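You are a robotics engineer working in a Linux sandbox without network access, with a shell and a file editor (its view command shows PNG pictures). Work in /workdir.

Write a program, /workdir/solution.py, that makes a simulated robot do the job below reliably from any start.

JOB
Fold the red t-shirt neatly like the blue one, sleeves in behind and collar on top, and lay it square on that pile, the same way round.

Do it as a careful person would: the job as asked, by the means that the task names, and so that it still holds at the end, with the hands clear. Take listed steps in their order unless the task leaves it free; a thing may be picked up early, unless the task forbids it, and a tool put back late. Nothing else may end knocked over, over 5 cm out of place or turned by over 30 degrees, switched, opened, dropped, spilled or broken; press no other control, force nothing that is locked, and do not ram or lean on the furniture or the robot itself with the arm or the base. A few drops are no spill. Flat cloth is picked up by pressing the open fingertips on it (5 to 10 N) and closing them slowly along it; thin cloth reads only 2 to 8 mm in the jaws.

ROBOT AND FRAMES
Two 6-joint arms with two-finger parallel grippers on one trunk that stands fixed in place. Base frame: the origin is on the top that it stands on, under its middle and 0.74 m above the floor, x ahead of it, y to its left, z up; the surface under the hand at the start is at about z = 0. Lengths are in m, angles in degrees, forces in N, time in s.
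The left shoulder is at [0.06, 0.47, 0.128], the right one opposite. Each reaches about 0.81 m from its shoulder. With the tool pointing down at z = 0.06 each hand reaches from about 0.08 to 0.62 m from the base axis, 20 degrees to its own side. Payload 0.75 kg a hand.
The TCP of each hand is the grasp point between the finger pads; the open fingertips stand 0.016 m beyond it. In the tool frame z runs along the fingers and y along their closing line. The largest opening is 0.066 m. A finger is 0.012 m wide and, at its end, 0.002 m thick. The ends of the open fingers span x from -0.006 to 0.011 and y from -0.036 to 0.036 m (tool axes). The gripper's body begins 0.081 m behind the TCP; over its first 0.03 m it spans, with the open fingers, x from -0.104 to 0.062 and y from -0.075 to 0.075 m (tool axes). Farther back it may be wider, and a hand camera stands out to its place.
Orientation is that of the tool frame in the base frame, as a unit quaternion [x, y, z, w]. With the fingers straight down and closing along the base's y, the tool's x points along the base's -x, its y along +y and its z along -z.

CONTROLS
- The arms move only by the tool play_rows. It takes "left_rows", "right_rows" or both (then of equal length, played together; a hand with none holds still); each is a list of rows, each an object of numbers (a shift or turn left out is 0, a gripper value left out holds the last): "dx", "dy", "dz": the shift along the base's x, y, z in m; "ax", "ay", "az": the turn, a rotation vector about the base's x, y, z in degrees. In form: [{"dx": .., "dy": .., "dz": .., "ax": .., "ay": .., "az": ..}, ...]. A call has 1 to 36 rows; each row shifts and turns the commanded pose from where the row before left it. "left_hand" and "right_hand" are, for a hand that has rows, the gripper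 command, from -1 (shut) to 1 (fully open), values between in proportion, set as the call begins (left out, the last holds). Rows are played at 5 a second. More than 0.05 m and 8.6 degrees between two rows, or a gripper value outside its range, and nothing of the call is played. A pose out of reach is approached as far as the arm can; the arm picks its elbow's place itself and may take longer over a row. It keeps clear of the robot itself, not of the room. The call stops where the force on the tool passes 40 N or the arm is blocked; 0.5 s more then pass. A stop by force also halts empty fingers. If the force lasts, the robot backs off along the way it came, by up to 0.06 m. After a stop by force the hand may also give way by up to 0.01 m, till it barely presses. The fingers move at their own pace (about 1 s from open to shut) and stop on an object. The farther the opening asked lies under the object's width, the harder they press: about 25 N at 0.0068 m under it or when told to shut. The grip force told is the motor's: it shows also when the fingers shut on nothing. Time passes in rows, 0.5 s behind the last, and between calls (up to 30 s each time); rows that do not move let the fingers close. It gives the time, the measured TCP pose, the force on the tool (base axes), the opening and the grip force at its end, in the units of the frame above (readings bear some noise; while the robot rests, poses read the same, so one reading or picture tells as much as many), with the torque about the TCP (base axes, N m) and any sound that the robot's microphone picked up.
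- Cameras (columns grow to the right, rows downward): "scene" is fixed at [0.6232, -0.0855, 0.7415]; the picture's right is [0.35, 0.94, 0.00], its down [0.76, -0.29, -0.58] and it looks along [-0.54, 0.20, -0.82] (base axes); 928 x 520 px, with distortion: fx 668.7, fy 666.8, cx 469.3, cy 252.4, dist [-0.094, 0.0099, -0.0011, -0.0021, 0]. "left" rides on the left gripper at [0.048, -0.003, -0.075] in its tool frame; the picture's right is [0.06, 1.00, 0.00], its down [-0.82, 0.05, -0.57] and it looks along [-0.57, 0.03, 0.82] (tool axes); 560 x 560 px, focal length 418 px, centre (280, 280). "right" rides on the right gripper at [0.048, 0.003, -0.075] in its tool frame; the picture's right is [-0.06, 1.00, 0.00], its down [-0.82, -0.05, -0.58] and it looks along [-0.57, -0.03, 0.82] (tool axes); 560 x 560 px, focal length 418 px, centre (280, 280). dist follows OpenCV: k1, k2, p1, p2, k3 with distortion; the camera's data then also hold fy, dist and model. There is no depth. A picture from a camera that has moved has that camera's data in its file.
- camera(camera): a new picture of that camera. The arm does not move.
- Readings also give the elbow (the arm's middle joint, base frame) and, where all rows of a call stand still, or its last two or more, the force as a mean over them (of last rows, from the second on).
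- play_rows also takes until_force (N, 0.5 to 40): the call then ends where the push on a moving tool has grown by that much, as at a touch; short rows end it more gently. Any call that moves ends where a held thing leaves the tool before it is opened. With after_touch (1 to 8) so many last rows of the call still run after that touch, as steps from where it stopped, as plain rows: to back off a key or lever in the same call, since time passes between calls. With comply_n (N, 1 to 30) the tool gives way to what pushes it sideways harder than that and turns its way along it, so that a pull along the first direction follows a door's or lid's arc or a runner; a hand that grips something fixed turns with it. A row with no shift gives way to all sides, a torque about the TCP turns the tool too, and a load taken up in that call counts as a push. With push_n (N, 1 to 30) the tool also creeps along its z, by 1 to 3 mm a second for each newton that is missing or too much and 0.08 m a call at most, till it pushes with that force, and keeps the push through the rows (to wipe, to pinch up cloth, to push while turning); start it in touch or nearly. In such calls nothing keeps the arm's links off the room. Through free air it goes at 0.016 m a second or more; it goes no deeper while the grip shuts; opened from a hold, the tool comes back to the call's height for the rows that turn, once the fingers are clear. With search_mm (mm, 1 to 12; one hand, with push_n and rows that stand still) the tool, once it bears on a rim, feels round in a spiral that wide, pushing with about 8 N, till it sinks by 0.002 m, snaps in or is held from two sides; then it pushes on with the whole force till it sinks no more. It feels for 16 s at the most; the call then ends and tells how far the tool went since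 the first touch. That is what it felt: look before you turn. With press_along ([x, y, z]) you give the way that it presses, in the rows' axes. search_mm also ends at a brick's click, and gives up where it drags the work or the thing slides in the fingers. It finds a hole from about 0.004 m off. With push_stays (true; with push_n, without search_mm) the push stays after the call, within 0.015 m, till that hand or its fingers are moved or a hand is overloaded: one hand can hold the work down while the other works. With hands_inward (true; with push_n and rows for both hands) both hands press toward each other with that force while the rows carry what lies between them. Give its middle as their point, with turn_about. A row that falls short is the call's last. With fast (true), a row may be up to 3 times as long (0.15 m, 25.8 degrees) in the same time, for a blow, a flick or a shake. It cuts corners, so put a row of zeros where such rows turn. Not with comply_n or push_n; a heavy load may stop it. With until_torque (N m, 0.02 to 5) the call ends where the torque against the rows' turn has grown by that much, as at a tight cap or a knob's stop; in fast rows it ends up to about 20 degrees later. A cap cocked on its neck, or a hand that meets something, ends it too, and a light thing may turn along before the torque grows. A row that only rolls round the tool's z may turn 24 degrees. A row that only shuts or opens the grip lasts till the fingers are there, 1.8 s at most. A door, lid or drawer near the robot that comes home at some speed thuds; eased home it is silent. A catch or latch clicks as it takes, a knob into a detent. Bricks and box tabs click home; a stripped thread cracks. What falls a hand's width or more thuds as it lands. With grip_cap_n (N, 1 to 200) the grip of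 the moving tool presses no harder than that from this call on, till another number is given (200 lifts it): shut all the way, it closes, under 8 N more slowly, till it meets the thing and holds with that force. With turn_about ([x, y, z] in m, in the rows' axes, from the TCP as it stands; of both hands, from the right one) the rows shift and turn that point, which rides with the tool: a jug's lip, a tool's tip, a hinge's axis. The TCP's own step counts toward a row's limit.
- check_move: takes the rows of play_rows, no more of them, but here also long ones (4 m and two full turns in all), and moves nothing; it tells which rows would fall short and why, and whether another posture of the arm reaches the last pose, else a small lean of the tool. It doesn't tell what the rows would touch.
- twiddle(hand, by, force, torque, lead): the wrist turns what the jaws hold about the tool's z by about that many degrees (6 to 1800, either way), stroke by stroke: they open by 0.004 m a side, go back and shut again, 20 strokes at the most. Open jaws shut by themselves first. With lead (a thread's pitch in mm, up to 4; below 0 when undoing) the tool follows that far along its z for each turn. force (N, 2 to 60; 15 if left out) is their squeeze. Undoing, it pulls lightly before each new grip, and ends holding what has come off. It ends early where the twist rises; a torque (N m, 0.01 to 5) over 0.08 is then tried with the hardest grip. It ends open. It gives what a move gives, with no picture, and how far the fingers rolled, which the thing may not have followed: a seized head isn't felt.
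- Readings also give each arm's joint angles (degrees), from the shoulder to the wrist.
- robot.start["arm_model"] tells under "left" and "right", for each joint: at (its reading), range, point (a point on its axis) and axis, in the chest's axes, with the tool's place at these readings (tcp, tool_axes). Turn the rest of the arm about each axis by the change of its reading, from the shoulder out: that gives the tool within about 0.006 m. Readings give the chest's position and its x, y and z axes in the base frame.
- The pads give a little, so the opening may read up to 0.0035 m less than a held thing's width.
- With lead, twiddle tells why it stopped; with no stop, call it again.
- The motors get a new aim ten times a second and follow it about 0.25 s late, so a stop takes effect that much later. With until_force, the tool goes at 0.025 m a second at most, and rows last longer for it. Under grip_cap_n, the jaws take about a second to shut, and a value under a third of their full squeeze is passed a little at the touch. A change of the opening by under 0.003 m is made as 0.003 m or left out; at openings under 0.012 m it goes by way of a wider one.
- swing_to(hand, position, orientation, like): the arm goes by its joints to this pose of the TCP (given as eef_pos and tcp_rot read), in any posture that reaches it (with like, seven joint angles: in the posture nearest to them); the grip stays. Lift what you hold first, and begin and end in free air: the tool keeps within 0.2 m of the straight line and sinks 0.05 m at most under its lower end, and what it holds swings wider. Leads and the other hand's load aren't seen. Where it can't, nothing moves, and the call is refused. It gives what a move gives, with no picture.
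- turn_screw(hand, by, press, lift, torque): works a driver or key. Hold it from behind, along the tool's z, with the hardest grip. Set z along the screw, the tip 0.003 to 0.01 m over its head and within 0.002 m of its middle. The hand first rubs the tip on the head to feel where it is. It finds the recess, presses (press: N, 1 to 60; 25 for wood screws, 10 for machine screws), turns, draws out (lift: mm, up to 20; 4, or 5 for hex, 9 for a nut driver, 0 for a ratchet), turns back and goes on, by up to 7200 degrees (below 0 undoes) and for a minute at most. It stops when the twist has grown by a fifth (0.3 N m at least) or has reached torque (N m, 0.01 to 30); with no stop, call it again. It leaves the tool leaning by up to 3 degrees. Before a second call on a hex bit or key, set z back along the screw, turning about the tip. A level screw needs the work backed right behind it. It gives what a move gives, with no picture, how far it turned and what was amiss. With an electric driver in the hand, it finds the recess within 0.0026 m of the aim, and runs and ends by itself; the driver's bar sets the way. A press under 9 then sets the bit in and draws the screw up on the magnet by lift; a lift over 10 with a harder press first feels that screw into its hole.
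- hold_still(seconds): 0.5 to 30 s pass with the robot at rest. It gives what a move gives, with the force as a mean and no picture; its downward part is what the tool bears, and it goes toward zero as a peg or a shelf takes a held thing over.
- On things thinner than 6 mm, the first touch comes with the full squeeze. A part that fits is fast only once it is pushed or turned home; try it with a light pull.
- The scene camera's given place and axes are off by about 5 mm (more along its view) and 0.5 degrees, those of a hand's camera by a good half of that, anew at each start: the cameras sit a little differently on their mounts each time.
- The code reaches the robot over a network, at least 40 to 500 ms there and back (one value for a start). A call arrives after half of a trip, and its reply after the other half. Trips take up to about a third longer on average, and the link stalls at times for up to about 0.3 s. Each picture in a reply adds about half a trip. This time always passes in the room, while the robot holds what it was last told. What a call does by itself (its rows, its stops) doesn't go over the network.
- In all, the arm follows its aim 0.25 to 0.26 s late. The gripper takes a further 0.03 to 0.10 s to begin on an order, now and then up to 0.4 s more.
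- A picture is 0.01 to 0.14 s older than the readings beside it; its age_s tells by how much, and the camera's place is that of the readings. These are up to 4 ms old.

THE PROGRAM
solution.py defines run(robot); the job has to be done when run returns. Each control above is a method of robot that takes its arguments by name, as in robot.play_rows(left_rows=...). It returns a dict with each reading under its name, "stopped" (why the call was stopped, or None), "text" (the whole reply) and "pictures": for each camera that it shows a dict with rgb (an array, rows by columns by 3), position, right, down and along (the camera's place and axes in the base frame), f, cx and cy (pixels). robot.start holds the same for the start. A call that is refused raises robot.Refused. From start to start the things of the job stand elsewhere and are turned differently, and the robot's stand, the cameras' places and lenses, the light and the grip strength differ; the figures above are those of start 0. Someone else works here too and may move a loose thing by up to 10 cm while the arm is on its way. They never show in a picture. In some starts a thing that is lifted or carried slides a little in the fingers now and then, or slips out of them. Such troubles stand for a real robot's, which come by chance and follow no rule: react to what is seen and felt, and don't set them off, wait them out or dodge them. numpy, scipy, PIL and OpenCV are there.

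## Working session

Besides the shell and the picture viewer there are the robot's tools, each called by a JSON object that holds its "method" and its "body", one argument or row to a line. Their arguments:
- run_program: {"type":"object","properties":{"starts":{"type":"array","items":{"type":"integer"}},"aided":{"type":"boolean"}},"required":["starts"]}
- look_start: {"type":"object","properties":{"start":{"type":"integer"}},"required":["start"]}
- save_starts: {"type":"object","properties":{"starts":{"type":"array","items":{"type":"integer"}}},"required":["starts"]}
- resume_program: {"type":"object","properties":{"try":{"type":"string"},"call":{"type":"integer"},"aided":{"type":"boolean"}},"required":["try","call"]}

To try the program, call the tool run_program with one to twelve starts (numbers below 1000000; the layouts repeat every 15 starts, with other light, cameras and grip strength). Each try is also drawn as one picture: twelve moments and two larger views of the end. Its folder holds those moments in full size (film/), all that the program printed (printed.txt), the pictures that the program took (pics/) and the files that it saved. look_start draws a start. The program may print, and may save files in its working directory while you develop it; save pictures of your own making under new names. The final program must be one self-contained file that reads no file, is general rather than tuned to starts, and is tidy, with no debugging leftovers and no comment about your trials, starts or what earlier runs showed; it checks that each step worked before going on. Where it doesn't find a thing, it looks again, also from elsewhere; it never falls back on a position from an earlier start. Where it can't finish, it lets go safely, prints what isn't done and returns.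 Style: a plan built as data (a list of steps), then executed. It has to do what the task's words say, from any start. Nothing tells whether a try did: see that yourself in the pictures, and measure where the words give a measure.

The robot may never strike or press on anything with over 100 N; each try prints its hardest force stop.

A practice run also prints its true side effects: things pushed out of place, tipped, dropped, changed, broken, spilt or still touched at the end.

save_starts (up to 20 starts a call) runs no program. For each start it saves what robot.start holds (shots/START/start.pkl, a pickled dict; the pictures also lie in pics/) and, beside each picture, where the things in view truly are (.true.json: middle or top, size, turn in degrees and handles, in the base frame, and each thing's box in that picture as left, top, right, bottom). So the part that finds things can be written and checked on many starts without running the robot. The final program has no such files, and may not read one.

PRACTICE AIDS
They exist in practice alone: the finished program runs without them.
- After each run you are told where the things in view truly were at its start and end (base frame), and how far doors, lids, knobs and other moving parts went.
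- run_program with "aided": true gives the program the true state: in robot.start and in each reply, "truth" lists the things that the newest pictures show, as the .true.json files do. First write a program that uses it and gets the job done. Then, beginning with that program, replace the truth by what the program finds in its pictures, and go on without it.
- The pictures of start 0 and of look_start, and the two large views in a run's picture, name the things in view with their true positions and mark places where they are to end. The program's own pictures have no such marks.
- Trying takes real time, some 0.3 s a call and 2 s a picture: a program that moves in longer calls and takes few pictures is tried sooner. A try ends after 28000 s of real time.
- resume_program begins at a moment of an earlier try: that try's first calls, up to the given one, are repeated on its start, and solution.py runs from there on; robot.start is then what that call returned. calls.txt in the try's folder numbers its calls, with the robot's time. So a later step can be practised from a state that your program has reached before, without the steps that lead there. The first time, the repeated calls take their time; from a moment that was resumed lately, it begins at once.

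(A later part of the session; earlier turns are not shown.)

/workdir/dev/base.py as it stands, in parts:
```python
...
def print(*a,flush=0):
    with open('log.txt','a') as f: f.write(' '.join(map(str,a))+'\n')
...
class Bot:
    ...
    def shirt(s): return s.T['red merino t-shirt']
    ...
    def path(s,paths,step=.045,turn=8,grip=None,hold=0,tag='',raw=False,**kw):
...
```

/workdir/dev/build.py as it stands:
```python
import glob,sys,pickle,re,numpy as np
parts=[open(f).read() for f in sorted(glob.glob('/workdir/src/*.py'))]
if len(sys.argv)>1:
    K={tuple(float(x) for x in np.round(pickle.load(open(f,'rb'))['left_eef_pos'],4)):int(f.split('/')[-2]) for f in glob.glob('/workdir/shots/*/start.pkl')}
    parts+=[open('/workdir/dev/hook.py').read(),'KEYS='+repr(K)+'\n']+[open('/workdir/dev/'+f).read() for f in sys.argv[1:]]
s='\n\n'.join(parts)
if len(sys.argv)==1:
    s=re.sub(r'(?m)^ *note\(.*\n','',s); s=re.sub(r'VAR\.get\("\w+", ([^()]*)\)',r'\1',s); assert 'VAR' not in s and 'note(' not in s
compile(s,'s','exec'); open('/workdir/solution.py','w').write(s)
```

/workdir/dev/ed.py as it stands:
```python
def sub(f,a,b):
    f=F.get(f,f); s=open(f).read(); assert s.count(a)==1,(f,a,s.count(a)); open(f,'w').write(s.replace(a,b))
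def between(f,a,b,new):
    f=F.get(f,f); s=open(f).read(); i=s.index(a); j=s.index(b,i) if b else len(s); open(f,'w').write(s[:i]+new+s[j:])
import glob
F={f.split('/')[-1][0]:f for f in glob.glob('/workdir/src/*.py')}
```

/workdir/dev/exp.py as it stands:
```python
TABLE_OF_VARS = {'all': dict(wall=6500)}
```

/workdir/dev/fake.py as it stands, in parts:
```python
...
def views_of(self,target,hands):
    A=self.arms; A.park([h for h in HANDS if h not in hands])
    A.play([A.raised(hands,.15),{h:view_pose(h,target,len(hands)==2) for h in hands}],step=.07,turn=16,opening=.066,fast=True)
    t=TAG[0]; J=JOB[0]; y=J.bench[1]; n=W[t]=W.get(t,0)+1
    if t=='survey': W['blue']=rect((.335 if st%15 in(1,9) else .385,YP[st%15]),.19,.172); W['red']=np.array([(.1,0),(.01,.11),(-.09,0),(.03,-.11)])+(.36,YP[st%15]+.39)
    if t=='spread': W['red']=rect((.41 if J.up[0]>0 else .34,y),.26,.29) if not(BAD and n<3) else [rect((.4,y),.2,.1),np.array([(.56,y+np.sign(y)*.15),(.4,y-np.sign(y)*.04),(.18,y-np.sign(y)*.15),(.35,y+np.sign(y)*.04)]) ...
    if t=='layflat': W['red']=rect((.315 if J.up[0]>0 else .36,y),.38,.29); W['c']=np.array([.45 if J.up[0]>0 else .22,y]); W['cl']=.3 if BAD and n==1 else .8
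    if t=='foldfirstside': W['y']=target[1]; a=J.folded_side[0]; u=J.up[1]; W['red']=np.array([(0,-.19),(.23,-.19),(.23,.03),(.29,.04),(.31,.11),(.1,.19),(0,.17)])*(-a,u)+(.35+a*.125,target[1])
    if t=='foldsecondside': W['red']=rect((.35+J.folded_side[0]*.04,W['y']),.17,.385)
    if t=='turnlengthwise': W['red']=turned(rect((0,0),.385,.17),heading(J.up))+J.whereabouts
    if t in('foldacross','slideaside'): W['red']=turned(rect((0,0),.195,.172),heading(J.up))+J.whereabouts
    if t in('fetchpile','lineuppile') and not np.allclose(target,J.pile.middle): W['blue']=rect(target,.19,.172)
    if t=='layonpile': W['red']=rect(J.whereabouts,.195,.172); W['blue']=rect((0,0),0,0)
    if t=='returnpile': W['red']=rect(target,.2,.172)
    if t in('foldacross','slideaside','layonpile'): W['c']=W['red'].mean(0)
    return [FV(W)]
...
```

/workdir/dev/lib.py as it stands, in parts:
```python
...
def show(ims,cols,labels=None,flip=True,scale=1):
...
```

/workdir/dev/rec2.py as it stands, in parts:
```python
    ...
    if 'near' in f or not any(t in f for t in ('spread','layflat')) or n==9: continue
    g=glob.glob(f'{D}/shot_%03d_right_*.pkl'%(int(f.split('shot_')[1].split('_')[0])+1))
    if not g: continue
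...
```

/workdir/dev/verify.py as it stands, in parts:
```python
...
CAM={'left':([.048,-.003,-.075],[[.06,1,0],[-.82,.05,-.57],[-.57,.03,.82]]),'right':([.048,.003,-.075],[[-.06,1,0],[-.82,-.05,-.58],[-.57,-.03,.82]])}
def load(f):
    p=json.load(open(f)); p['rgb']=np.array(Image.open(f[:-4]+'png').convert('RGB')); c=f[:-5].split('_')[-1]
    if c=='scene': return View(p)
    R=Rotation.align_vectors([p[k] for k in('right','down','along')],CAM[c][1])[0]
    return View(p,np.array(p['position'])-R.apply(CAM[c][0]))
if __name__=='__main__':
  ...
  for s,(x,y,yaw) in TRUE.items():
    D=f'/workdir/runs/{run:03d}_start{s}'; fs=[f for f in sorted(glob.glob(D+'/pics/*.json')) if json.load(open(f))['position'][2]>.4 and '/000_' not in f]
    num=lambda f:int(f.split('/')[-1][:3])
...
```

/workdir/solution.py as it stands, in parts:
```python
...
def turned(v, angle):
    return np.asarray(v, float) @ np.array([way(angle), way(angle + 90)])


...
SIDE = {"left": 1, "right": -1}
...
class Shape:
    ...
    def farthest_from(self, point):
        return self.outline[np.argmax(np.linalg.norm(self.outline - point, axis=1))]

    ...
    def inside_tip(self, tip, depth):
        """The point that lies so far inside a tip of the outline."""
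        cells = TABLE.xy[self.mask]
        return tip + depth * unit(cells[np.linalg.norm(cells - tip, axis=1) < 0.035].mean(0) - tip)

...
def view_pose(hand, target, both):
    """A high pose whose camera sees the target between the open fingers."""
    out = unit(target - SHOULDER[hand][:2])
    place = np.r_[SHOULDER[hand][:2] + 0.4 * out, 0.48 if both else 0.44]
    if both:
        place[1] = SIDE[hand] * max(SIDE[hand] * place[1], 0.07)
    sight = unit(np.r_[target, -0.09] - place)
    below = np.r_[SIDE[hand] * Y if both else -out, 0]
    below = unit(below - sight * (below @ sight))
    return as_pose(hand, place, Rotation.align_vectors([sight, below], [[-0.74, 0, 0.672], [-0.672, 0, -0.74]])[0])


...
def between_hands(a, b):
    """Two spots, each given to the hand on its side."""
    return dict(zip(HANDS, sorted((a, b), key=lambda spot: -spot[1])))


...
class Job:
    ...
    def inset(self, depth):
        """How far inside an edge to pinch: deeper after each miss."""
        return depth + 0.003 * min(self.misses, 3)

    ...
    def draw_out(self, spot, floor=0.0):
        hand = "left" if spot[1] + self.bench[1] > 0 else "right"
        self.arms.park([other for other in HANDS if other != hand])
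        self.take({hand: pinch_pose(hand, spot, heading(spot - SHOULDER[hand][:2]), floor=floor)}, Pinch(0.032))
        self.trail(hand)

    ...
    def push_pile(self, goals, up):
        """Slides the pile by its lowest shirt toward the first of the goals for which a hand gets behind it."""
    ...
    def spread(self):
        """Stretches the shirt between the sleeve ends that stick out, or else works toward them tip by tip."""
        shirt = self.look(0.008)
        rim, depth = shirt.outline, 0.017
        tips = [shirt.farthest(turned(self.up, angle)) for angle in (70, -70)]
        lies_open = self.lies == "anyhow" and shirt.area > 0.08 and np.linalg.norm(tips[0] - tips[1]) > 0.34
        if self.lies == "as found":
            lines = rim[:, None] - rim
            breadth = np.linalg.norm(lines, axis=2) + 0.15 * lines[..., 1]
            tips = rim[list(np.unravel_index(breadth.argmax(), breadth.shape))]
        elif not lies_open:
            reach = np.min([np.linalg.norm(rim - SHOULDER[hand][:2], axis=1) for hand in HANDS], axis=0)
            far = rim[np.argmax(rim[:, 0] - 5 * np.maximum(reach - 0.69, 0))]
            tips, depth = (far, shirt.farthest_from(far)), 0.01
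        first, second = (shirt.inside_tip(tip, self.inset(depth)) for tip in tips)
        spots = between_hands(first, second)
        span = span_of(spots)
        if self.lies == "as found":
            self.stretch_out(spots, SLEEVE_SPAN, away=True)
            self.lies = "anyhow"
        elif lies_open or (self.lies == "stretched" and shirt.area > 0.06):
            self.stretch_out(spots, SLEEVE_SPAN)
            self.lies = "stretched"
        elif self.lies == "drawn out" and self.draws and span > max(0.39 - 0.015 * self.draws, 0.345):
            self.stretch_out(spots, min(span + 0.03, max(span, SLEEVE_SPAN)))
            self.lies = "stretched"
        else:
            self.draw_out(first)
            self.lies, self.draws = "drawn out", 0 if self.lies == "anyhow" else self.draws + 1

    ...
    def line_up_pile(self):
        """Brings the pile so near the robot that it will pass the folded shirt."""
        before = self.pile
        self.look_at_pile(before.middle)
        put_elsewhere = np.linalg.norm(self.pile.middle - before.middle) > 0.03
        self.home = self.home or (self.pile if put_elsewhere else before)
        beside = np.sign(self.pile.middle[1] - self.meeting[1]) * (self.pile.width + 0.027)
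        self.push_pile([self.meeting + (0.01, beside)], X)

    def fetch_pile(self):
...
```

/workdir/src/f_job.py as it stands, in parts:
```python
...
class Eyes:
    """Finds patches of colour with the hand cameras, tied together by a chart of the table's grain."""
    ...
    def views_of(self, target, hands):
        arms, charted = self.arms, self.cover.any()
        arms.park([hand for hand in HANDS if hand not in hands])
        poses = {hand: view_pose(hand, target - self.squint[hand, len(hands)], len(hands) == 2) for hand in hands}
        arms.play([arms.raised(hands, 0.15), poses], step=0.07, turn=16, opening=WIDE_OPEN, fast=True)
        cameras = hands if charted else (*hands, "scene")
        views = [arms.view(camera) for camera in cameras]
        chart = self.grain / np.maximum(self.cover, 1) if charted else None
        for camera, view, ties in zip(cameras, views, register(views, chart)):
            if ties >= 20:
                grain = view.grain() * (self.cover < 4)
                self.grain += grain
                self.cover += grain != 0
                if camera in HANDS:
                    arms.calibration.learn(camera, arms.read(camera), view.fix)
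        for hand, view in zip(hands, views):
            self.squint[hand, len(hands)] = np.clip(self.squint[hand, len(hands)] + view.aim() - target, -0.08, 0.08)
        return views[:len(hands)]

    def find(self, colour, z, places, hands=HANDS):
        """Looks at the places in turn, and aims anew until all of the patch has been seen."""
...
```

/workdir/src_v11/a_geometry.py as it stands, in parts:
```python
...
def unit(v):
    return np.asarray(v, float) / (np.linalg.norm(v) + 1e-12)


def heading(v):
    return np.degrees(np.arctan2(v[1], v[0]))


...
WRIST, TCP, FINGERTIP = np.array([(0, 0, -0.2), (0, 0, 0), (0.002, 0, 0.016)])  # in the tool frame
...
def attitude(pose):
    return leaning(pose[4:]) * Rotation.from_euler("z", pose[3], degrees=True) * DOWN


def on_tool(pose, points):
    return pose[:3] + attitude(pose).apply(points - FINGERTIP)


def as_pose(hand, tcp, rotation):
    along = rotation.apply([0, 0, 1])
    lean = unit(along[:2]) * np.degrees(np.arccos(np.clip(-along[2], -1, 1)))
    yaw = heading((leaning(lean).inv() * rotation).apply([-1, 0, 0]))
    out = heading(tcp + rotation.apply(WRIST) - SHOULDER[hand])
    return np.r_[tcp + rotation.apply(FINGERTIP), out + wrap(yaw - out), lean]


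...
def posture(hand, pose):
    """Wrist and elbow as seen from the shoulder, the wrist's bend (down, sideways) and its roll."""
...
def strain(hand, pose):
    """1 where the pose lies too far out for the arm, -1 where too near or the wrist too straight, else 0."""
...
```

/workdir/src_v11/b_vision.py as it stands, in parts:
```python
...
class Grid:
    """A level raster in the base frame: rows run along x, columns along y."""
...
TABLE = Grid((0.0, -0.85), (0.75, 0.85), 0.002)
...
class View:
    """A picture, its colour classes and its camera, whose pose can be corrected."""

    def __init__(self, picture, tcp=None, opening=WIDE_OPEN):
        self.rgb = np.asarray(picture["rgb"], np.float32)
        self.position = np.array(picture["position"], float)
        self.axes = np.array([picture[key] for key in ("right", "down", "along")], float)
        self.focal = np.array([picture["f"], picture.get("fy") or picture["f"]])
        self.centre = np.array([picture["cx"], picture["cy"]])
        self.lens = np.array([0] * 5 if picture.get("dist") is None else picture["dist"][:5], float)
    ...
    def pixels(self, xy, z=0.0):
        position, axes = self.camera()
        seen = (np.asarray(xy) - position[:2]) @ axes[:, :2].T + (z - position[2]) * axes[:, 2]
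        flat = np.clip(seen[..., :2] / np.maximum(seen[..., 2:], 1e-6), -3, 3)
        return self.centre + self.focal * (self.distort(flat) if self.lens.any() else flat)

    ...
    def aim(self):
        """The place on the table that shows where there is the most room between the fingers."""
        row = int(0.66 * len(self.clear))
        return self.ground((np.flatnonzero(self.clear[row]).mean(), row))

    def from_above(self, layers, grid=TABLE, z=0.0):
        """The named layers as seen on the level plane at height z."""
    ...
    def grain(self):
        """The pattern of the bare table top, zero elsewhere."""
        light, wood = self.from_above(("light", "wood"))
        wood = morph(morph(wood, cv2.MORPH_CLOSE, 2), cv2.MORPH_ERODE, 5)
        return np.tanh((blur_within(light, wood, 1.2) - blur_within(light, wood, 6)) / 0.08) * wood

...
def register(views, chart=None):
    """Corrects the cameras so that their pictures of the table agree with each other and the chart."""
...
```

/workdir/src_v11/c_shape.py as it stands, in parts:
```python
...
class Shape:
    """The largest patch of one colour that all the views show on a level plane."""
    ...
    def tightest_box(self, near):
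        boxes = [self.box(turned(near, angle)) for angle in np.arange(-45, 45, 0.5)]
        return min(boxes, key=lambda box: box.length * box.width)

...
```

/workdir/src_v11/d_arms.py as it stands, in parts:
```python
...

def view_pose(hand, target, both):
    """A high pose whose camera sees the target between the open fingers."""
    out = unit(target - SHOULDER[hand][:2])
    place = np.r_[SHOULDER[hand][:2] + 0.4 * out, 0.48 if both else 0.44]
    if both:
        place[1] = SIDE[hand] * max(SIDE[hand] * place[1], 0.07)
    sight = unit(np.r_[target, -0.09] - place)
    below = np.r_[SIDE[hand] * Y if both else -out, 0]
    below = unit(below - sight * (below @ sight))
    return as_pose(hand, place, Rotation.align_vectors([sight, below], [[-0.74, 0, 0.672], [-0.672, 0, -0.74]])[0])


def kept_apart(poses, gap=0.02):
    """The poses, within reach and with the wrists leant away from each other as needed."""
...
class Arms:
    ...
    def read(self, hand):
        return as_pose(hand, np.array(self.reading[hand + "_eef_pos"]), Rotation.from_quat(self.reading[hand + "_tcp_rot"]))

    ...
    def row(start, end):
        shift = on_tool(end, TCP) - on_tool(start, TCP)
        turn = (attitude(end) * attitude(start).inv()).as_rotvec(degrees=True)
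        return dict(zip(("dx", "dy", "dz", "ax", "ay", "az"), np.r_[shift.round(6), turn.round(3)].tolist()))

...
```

View /workdir/pics/m.png

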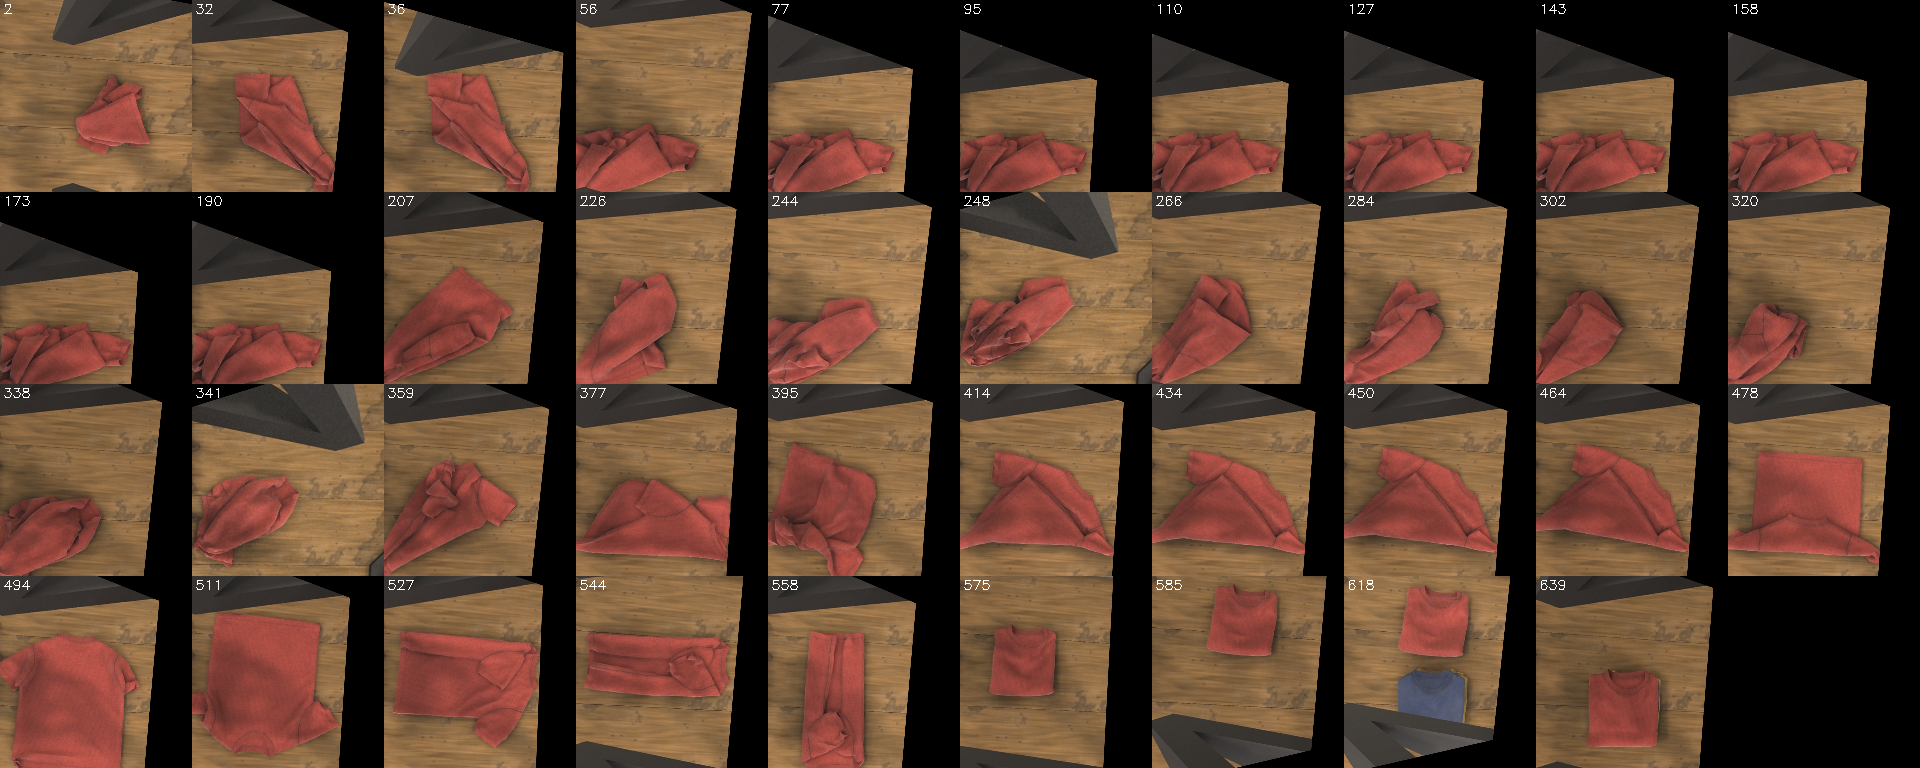

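```bash
cd /workdir/dev && cat > hist2.py <<'EOF'
from verify import *
D=sys.argv[1]; a,b=map(int,sys.argv[2:4]); num=lambda f:int(f.split('/')[-1].split('_')[0])
al=[f for f in sorted(glob.glob(D+'/pics/*.json')) if json.load(open(f))['position'][2]>.4 and '/000_' not in f]
first=[load(f) for f in al if num(f)<11]; register(first); G=np.array([v.grain() for v in first]); chart=(G.sum(0)/np.maximum(1,(G!=0).sum(0))).astype(np.float32)
fs=[f for f in al if a<=num(f)<=b and 'right' in f and f.replace('%03d_right'%num(f),'%03d_left'%(num(f)-1)) not in al]
ims=[];lab=[]
for f in fs:
    v=load(f); register([v],chart); G=Grid((.1,-.62),(.65,.05),.55/260)
    S=Shape([v],'blue',.031); bx=S.tightest_box(X); print(num(f),bx.middle,'%.0f'%heading(bx.up),S.whole)
    ims.append(v.from_above(('rgb',),G,.02)[0]*1.2); lab.append(str(num(f)))
show(ims,6,lab)
EOF
python3 hist2.py ../runs/031_start139 130 400; sed -n 126,208p ../runs/031_start139/calls.txt | sed 's/ s play_rows//; s/ s camera/c/' | tr '\n' ';'; ls ../runs/031_start139/pics | grep png | awk -F_ '$1>=130 && $1<=240' | tr '\n' ' '
```

```text
137 [ 0.384 -0.433] 0 True
151 [ 0.306 -0.282] -40 False
153 [ 0.355 -0.324] 2 False
156 [ 0.318 -0.285] -45 False
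160 [ 0.356 -0.315] 2 True
172 [ 0.301 -0.355] 8 False
175 [ 0.293 -0.311] 10 False
177 [ 0.303 -0.351] 14 False
179 [ 0.294 -0.311] 10 False
184 [ 0.302 -0.357] 10 False
186 [ 0.295 -0.313] 8 True
191 [ 0.244 -0.29 ] -29 False
193 [ 0.295 -0.313] 6 True
206 [ 0.32  -0.459] -6 False
208 [ 0.321 -0.437] 0 True
217 [ 0.322 -0.437] 0 True
233 [ 0.357 -0.106] 4 True
242 [ 0.31  -0.088] -26 False
244 [ 0.357 -0.107] 4 True
255 [ 0.409 -0.155] 35 False
257 [ 0.376 -0.106] 0 False
259 [ 0.409 -0.147] 40 False
268 [ 0.374 -0.106] 0 False
270 [ 0.384 -0.109] 2 False
284 [ 0.382 -0.173] 0 True
293 [ 0.381 -0.173] -2 True
305 [ 0.346 -0.276] -44 False
308 [ 0.388 -0.318] -1 False
310 [ 0.387 -0.312] -1 True
318 [ 0.387 -0.311] -1 True
331 [ 0.388 -0.431] 0 True
126 226.7c;127 232.6;128 232.6c;129 234.1;130 234.8;131 236.2;132 236.2c;133 240.9;134 242.0;135 242.1c;136 244.8;137 245.6;138 247.2;139 248.9;140 250.1;141 251.3;142 254.7;143 254.8c;144 260.8;145 260.9c;146 266.9;147 267.0c;148 273.1;149 273.1c;150 274.5;151 275.3;152 281.0;153 281.1c;154 283.1;155 283.1c;156 284.4;157 285.1;158 290.4;159 290.4c;160 292.2;161 292.3c;162 298.4;163 299.8;164 299.8c;165 302.4;166 303.2;167 304.9;168 306.6;169 308.6;170 310.0;171 311.3;172 313.8;173 313.8c;174 315.8;175 315.8c;176 317.1;177 317.9;178 320.6;179 320.7c;180 320.8c;181 325.0;182 327.2;183 327.3c;184 332.1;185 333.5;186 333.6c;187 336.2;188 337.0;189 338.4;190 339.9;191 340.8;192 342.8;193 344.8;194 346.8;195 348.8;196 349.9;197 353.9;198 353.9c;199 355.2;200 356.0;201 358.8;202 358.8c;203 358.9c;204 362.7;205 367.7;206 367.7c;207 369.7;208 369.8c;132_left.png 133_right.png 137_right.png 140_right.png 151_right.png 153_right.png 156_right.png 160_right.png 163_right.png 172_right.png 175_right.png 177_right.png 179_right.png 184_right.png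 186_right.png 191_right.png 193_right.png 196_right.png 206_right.png 208_right.png 212_left.png 213_right.png 217_right.png 220_right.png 233_right.png 237_left.png 238_right.png 
```

View /workdir/pics/m.png

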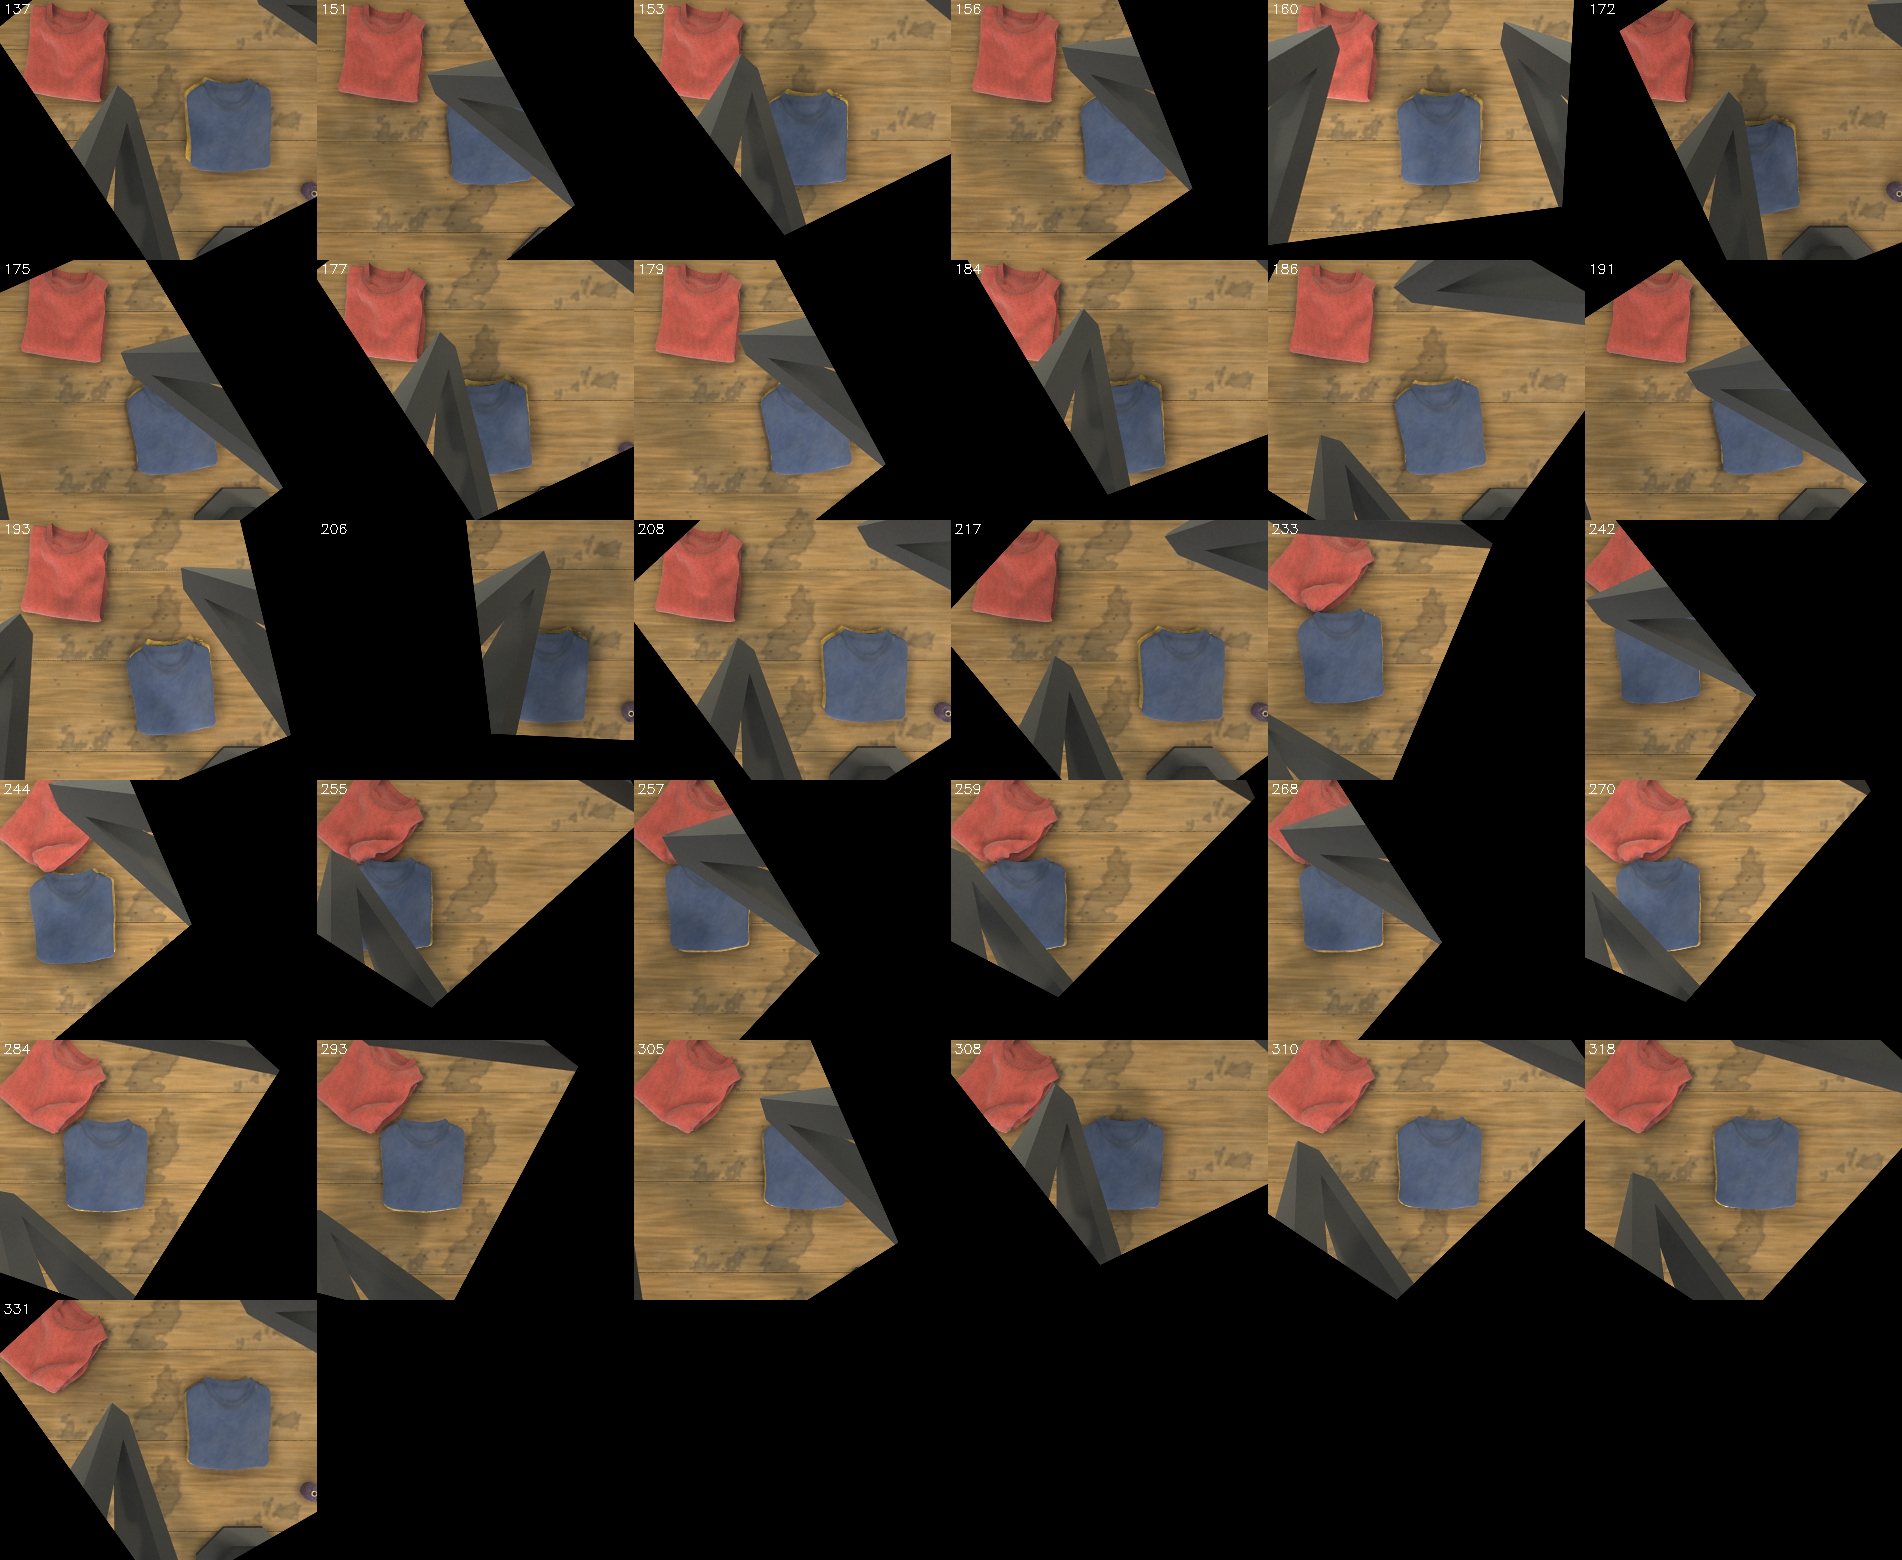

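```bash
cd /workdir/dev && cat > aimsim.py <<'EOF'
# kinematic stand-in for the looks at the pile: how many pictures until it is whole
from verify import *
ref=load('/workdir/runs/031_start139/pics/137_right.png'[:-3]+'json'); refl=load('/workdir/runs/031_start139/pics/132_left.json')
import copy
G=Grid((0,-.85),(.75,.85),.002)
def fake_view(hand,pose,err,poly):
    R=attitude(pose); R=R*Rotation.from_rotvec(np.radians(err)); tcp=on_tool(pose,TCP)
    v=copy.copy(ref if hand=='right' else refl); v.position=tcp+R.apply(CAM[hand][0]); v.axes=R.apply(CAM[hand][1]); v.pivot=tcp; v.fix=np.zeros(6)
    px=v.pixels(poly,.031); v.blue=(cv2.fillPoly(np.zeros((560,560),np.uint8),[np.round(px).astype(np.int32)],1)>0)&v.clear
    v.grain=lambda:np.zeros(TABLE.shape,np.float32)
    return v
class A:
    def park(s,h): pass
    def raised(s,h,z): pass
    def play(s,route,**k): s.p=kept_apart(route[-1],.01); s.n+=1
    def view(s,c): return fake_view(c,s.p[c],s.err,s.poly)
import verify, lib
for m in (lib,): m.register=lambda v,c=None:[0]*len(v)
rng=np.random.default_rng(0); out=[]
for k in range(14):
    a=A(); a.err=rng.normal(0,3,3); e=Eyes(a); e.cover+=1; row=[]
    for c in [(.385,-.434),(.356,-.315),(.3,-.31),(.295,-.1),(.38,-.11),(.385,-.31),(.385,-.584),(.335,-.534),(.3,-.45)]:
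        a.poly=np.array(c)+np.array([(-.1,-.09),(.1,-.09),(.1,.09),(-.1,.09)]); a.n=0
        s=e.find('blue',.031,[np.array(c)+rng.normal(0,.012,2)],['right']); row.append(a.n if s.whole else 9)
    out.append(row)
print(np.array(out),np.mean(out))
EOF
time python3 aimsim.py; cat > /tmp/v.py <<'EOF'
import sys; sys.path.insert(0,'/workdir/dev')
from verify import *
D='/workdir/runs/031_start144'; num=lambda f:int(f.split('/')[-1].split('_')[0])
fs=[f for f in sorted(glob.glob(D+'/pics/*.json')) if json.load(open(f))['position'][2]<.25 and (num(f)<205 or 414<num(f)<478)]
show([np.array(Image.open(f[:-4]+'png').convert('RGB'))[::2,::2]*1.3 for f in fs],7,[f.split('/')[-1][:-5] for f in fs],flip=False)
EOF
python3 /tmp/v.py;  sed -n 8,32p ../runs/031_start144/calls.txt | sed 's/ s play_rows//; s/ s camera/c/' | tr '\n' ';'
```

```text
[[1 1 1 1 1 4 1 1 3]
 [2 1 1 2 1 1 1 1 2]
 [1 1 1 1 1 1 1 1 1]
 [1 2 1 1 1 2 2 3 1]
 [2 2 2 1 1 1 1 1 1]
 [1 2 2 1 1 3 1 1 1]
 [2 2 2 1 2 1 1 1 3]
 [2 2 1 1 1 3 1 1 4]
 [2 3 1 1 1 1 1 1 1]
 [2 1 2 2 1 2 2 1 1]
 [1 2 2 2 1 1 2 3 3]
 [1 1 1 1 1 1 1 2 1]
 [2 1 3 1 1 1 1 1 1]
 [2 2 1 1 1 1 1 1 3]] 1.4523809523809523
8 19.1;9 20.6;10 20.7c;11 21.0c;12 22.4;13 23.6;14 24.9;15 30.6;16 33.3;17 34.9;18 35.9;19 38.6;20 42.7;21 47.1;22 48.4;23 49.7;24 53.2;25 53.3c;26 53.6c;27 56.1;28 56.2c;29 56.5c;30 60.6;31 64.6;32 65.8;
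real	0m5.959s
user	0m5.306s
sys	0m1.101s
```

View /workdir/pics/m.png

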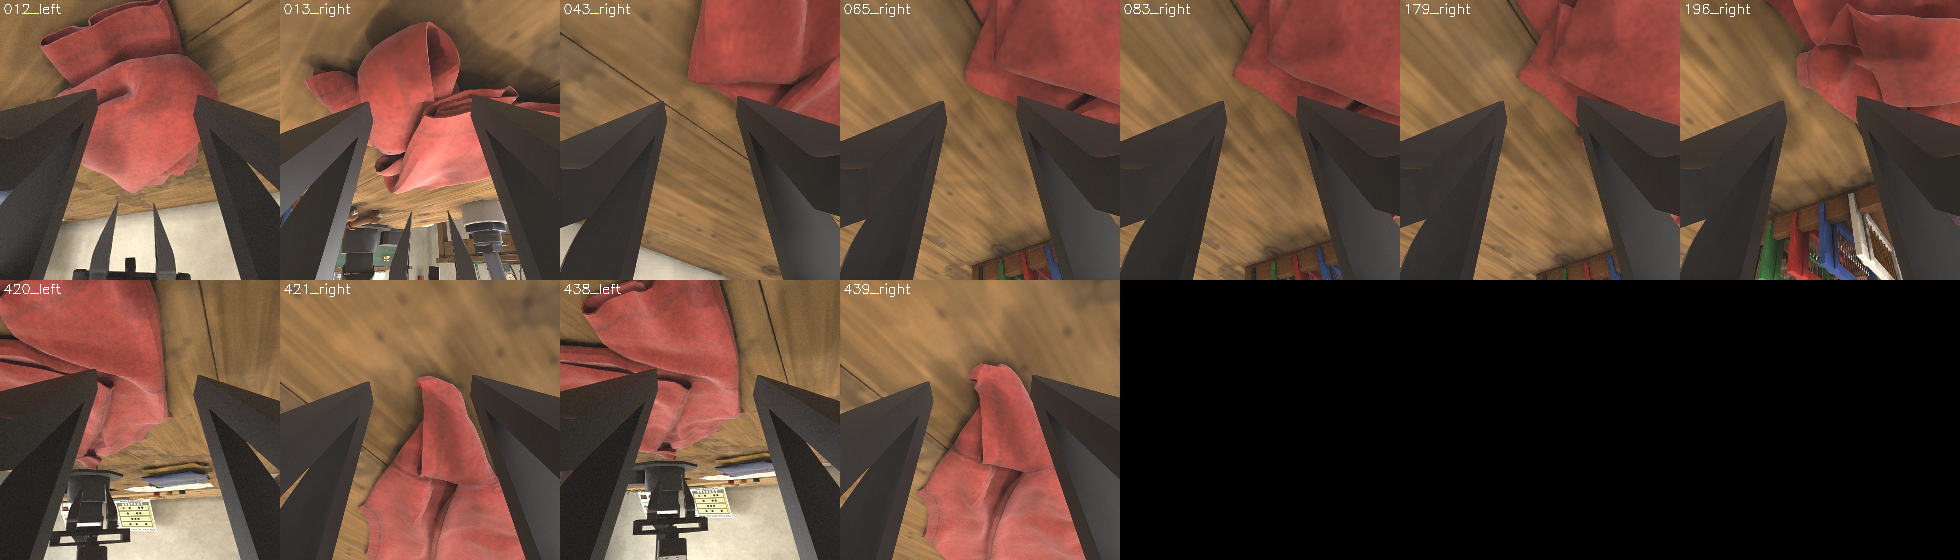

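```bash
cd /workdir && sed -i 's/range(14)/range(80)/; s/print(np.array(out),np.mean(out))/print(np.bincount(np.ravel(out)),np.mean(out,0),np.mean(out))/' dev/aimsim.py && (cd dev; python3 aimsim.py) && cat > /tmp/e3.py <<'EOF'
exec(open('dev/ed.py').read())
sub('d','''def view_pose(hand, target, both):
    """A high pose whose camera sees the target between the open fingers."""''','''def view_pose(hand, target, squint, both):
    """A high pose whose camera, which looks so far beside its aim, sees the target between the open fingers."""''')
sub('d','sight = unit(np.r_[target, -0.09] - place)','sight = unit(np.r_[target - squint, -0.09] - place)')
sub('f','view_pose(hand, target - self.squint[hand, len(hands)], len(hands) == 2)','view_pose(hand, target, self.squint[hand, len(hands)], len(hands) == 2)')
EOF
python3 /tmp/e3.py && sed -i 's/view_pose(h,target,len/view_pose(h,target,0,len/' dev/fake.py && (cd dev; python3 aimsim.py); python3 - <<'EOF'
import sys; sys.path.insert(0,'/workdir/dev')
from verify import *
for n in (137,151,153,156,160,172,175,177,179,184,186):
    v=load(f'/workdir/runs/031_start139/pics/{n}_right.json'); R=Rotation.align_vectors(v.axes,CAM['right'][1])[0]; p=as_pose('right',v.pivot,R); print(n,p,v.aim(),posture('right',p)[2:])
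EOF
sed -n 97,118p src/a_geometry.py
```

```text
[  0 463 207  41   9] [1.575 1.55  1.438 1.312 1.312 1.488 1.275 1.337 1.663] 1.4388888888888889
[  0 509 209   2] [1.55  1.087 1.025 1.562 1.962 1.025 1.375 1.05  1.025] 1.2958333333333334
137 [   0.442   -0.33     0.429 -144.555   35.529   14.695] [ 0.382 -0.434] (array([84.505,  3.247]), np.float64(164.05647015172403))
151 [  0.353  -0.186   0.43  206.097  26.393  30.969] [ 0.2   -0.137] (array([81.331,  7.61 ]), np.float64(-163.49251084095164))
153 [   0.451   -0.332    0.429 -145.29    43.047   17.564] [ 0.445 -0.409] (array([71.872,  4.287]), np.float64(163.34414384259009))
156 [  0.362  -0.195   0.43  202.326  34.332  31.644] [ 0.26  -0.117] (array([71.83 ,  0.463]), np.float64(-160.1051732855675))
160 [  0.452  -0.371   0.427 176.472  42.398  12.622] [ 0.377 -0.264] (array([74.919,  3.534]), np.float64(-163.27458558563836))
172 [   0.462   -0.361    0.429 -149.761   30.372    8.976] [ 0.343 -0.48 ] (array([96.277,  1.652]), np.float64(164.7494903339596))
175 [  0.33   -0.168   0.433 208.147  23.249  25.648] [ 0.16 -0.17] (array([91.788, -0.72 ]), np.float64(-159.70159078687948))
177 [   0.45    -0.348    0.427 -146.777   38.156   14.895] [ 0.402 -0.436] (array([80.051,  5.807]), np.float64(162.67410850029881))
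179 [  0.334  -0.169   0.429 207.465  27.784  31.031] [ 0.198 -0.127] (array([79.548,  0.631]), np.float64(-159.89017260511122))
184 [   0.46    -0.375    0.428 -151.031   43.061   13.223] [ 0.43  -0.439] (array([73.815,  5.755]), np.float64(162.5828398150471))
186 [   0.333   -0.172    0.429 -118.308   22.006   26.245] [ 0.301 -0.314] (array([91.454,  3.256]), np.float64(165.38555746792642))
def posture(hand, pose):
    """Wrist and elbow as seen from the shoulder, the wrist's bend (down, sideways) and its roll."""
    wrist = on_tool(pose, WRIST) - SHOULDER[hand]
    out = heading(wrist)
    span = np.clip(np.linalg.norm(wrist), 0.05, UPPER_ARM + FOREARM - 1e-6)
    slope = np.arctan2(np.hypot(*wrist[:2]), wrist[2])
    slope += np.arccos((FOREARM ** 2 + span ** 2 - UPPER_ARM ** 2) / (2 * FOREARM * span))
    forearm = Rotation.from_euler("ZY", [np.radians(out), slope])
    twist, pitch, roll = (forearm.inv() * attitude(pose)).as_euler("ZYZ", degrees=True)
    roll = out - pose[3] + wrap(roll - out + pose[3])
    return wrist, wrist - forearm.apply([0, 0, FOREARM]), pitch * way(twist), roll


def strain(hand, pose):
    """1 where the pose lies too far out for the arm, -1 where too near or the wrist too straight, else 0."""
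    wrist, _, bend, _ = posture(hand, pose)
    if np.linalg.norm(wrist) > 0.586 or np.linalg.norm(bend) > 118:
        return 1
    straight = bend[0] + 0.3 * abs(bend[1]) < 16
    return -1 if straight or np.hypot(*wrist[:2]) < (0.23 if wrist[2] < 0.25 else 0.1) else 0
```

```bash
cd /workdir && cp src/d_arms.py /tmp/d.bak && for a in 15 -15 22 -22 30 -30; do cp /tmp/d.bak src/d_arms.py; sed -i "s/below = np.r_\[SIDE\[hand\] \* Y if both else -out, 0\]/below = np.r_[SIDE[hand] * Y if both else turned(-out, $a * SIDE[hand]), 0]/" src/d_arms.py; echo "a=$a"; (cd dev; python3 aimsim.py; python3 - <<'EOF'
from lib import *
print([ (round(posture('right',p)[3]), strain('right',p)) for c in [(.385,-.434),(.3,-.31),(.295,-.1),(.385,-.584),(.335,-.534),(.3,0)] for s in ((0,0),(.03,.04),(-.03,-.04)) for p in [view_pose('right',np.array(c),np.array(s),False)]])
EOF
); done; cp /tmp/d.bak src/d_arms.py
```

```text
a=15
[  0 719   1] [1.    1.    1.    1.012 1.    1.    1.    1.    1.   ] 1.0013888888888889
[(-162, 0), (-164, 0), (-160, 0), (-163, 0), (-165, 0), (-161, 0), (-156, 0), (-159, 0), (-153, 0), (-161, 0), (-162, 0), (-160, 0), (-164, 0), (-165, 0), (-162, 0), (-150, 0), (-154, 0), (-145, 0)]
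a=-15
[  0 718   2] [1.012 1.    1.    1.012 1.    1.    1.    1.    1.   ] 1.0027777777777778
[(162, 0), (163, 0), (161, 0), (163, 0), (165, 0), (162, 0), (156, 0), (159, 0), (153, 0), (161, 0), (161, 0), (161, 0), (164, 0), (164, 0), (163, 0), (150, 0), (154, 0), (145, 0)]
a=22
[  0 717   3] [1.    1.    1.    1.012 1.    1.    1.025 1.    1.   ] 1.0041666666666667
[(-154, 0), (-157, 0), (-152, 0), (-156, 0), (-159, 0), (-154, 0), (-147, 0), (-150, 0), (-142, 0), (-153, 0), (-155, 0), (-152, 0), (-157, 0), (-158, 0), (-155, 0), (-138, 0), (-143, 0), (-132, 0)]
a=-22
[  0 719   1] [1.    1.    1.    1.012 1.    1.    1.    1.    1.   ] 1.0013888888888889
[(154, 0), (156, 0), (152, 0), (156, 0), (158, 0), (154, 0), (147, 0), (150, 0), (142, 0), (153, 0), (154, 0), (153, 0), (157, 0), (157, 0), (156, 0), (138, 0), (143, 0), (132, 0)]
a=30
[  0 716   4] [1.025 1.    1.    1.    1.    1.    1.025 1.    1.   ] 1.0055555555555555
[(-146, 0), (-149, 0), (-144, 0), (-149, 0), (-153, 0), (-146, 0), (-137, 0), (-142, 0), (-132, 0), (-145, 0), (-147, 0), (-144, 0), (-150, 0), (-152, 0), (-148, 0), (-128, 0), (-133, 0), (-121, 0)]
a=-30
[  0 719   1] [1.    1.    1.    1.012 1.    1.    1.    1.    1.   ] 1.0013888888888889
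[(146, 0), (148, 0), (144, 0), (149, 0), (152, 0), (146, 0), (137, 0), (142, 0), (132, 0), (145, 0), (146, 0), (144, 0), (150, 0), (150, 0), (149, 0), (128, 0), (133, 0), (122, 0)]
```

```bash
cd /workdir && cat > /tmp/e4.py <<'EOF'
exec(open('dev/ed.py').read())
sub('d','''    below = np.r_[SIDE[hand] * Y if both else -out, 0]
''','''    below = np.r_[SIDE[hand] * Y if both else turned(out, 160 * SIDE[hand]), 0]  # within the wrist's roll
''')
sub('f','''        self.push_pile([self.meeting + (0.01, beside)], X)
''','''        if abs(self.pile.middle[0] - self.meeting[0]) > 0.025:
            self.push_pile([self.meeting + (0.01, beside)], X)
''')
sub('f','(far, shirt.farthest_from(far)), 0.01\n','(far, shirt.farthest_from(far)), 0.014\n')
sub('f','''        first, second = (shirt.inside_tip(tip, self.inset(depth)) for tip in tips)
        spots = between_hands(first, second)
''','''        spots = between_hands(*(shirt.inside_tip(tip, self.inset(depth)) for tip in tips))
''')
sub('f','self.draw_out(first)','self.draw_out(shirt.inside_tip(tips[0], self.inset(0.018)))')
EOF
python3 /tmp/e4.py && (cd dev; python3 aimsim.py) && python3 dev/build.py exp.py && python3 dev/fake.py 15 16 18 19 21 24 26 29 3b 2>&1 | tail -12; grep -cE "CRASH" /tmp/fake/log.txt; grep SETBACK /tmp/fake/log.txt | cut -d' ' -f2- | sort | uniq -c; python3 dev/build.py && cp -r src src_v12 && cp solution.py final_v3.py && diff final_v2.py final_v3.py
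```

```text
[  0 719   1] [1.    1.    1.    1.012 1.    1.    1.    1.    1.   ] 1.0013888888888889
  !! layonpile [ 0.011  0.573 57.251 82.4  ] {'left': array([  0.462,  -0.04 ,   0.009, -92.635,   4.023, -26.253]), 'right': array([ 0.467, -0.159,  0.01 , 92.006,  3.095, 26.49 ])}
  !! layonpile [ 0.011  0.573 57.251 82.4  ] {'left': array([  0.462,  -0.04 ,   0.009, -92.635,   4.023, -26.253]), 'right': array([ 0.467, -0.159,  0.01 , 92.006,  3.095, 26.49 ])}
  !! layonpile [ 0.011  0.573 57.251 82.4  ] {'left': array([  0.462,  -0.04 ,   0.009, -92.635,   4.023, -26.253]), 'right': array([ 0.467, -0.159,  0.01 , 92.006,  3.095, 26.49 ])}
  !! layonpile [ 0.012  0.442 41.543 12.837] {'left': array([  0.165,  -0.037,   0.141, -93.715,  20.871, -30.974]), 'right': array([ 0.171, -0.149,  0.14 , 92.364, 18.484, 25.878])}
  !! layonpile [  0.012   0.555  85.321 139.964] {'left': array([  0.212,   0.085,   0.477,  82.987,   6.109, -66.802]), 'right': array([  0.276,  -0.114,   0.475, -88.093,   2.775,  51.325])}
start 18
start 19
start 21
start 24
start 26
start 29
start 3b
0
      1 layflat SETBACK the front of the collar does not show 
      2 lineuppile SETBACK the pile would run into the shirt 
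     24 returnpile SETBACK the pile is not in its place 
      2 spread SETBACK the hem does not lie straight 
463,464c463,464
< def view_pose(hand, target, both):
<     """A high pose whose camera sees the target between the open fingers."""
---
> def view_pose(hand, target, squint, both):
>     """A high pose whose camera, which looks so far beside its aim, sees the target between the open fingers."""
469,470c469,470
<     sight = unit(np.r_[target, -0.09] - place)
<     below = np.r_[SIDE[hand] * Y if both else -out, 0]
---
>     sight = unit(np.r_[target - squint, -0.09] - place)
>     below = np.r_[SIDE[hand] * Y if both else turned(out, 160 * SIDE[hand]), 0]  # within the wrist's roll
776c776
<         poses = {hand: view_pose(hand, target - self.squint[hand, len(hands)], len(hands) == 2) for hand in hands}
---
>         poses = {hand: view_pose(hand, target, self.squint[hand, len(hands)], len(hands) == 2) for hand in hands}
1119,1121c1119,1120
<             tips, depth = (far, shirt.farthest_from(far)), 0.01
<         first, second = (shirt.inside_tip(tip, self.inset(depth)) for tip in tips)
<         spots = between_hands(first, second)
---
>             tips, depth = (far, shirt.farthest_from(far)), 0.014
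>         spots = between_hands(*(shirt.inside_tip(tip, self.inset(depth)) for tip in tips))
1133c1132
<             self.draw_out(first)
---
>             self.draw_out(shirt.inside_tip(tips[0], self.inset(0.018)))
1237c1236,1237
<         self.push_pile([self.meeting + (0.01, beside)], X)
---
>         if abs(self.pile.middle[0] - self.meeting[0]) > 0.025:
>             self.push_pile([self.meeting + (0.01, beside)], X)
```

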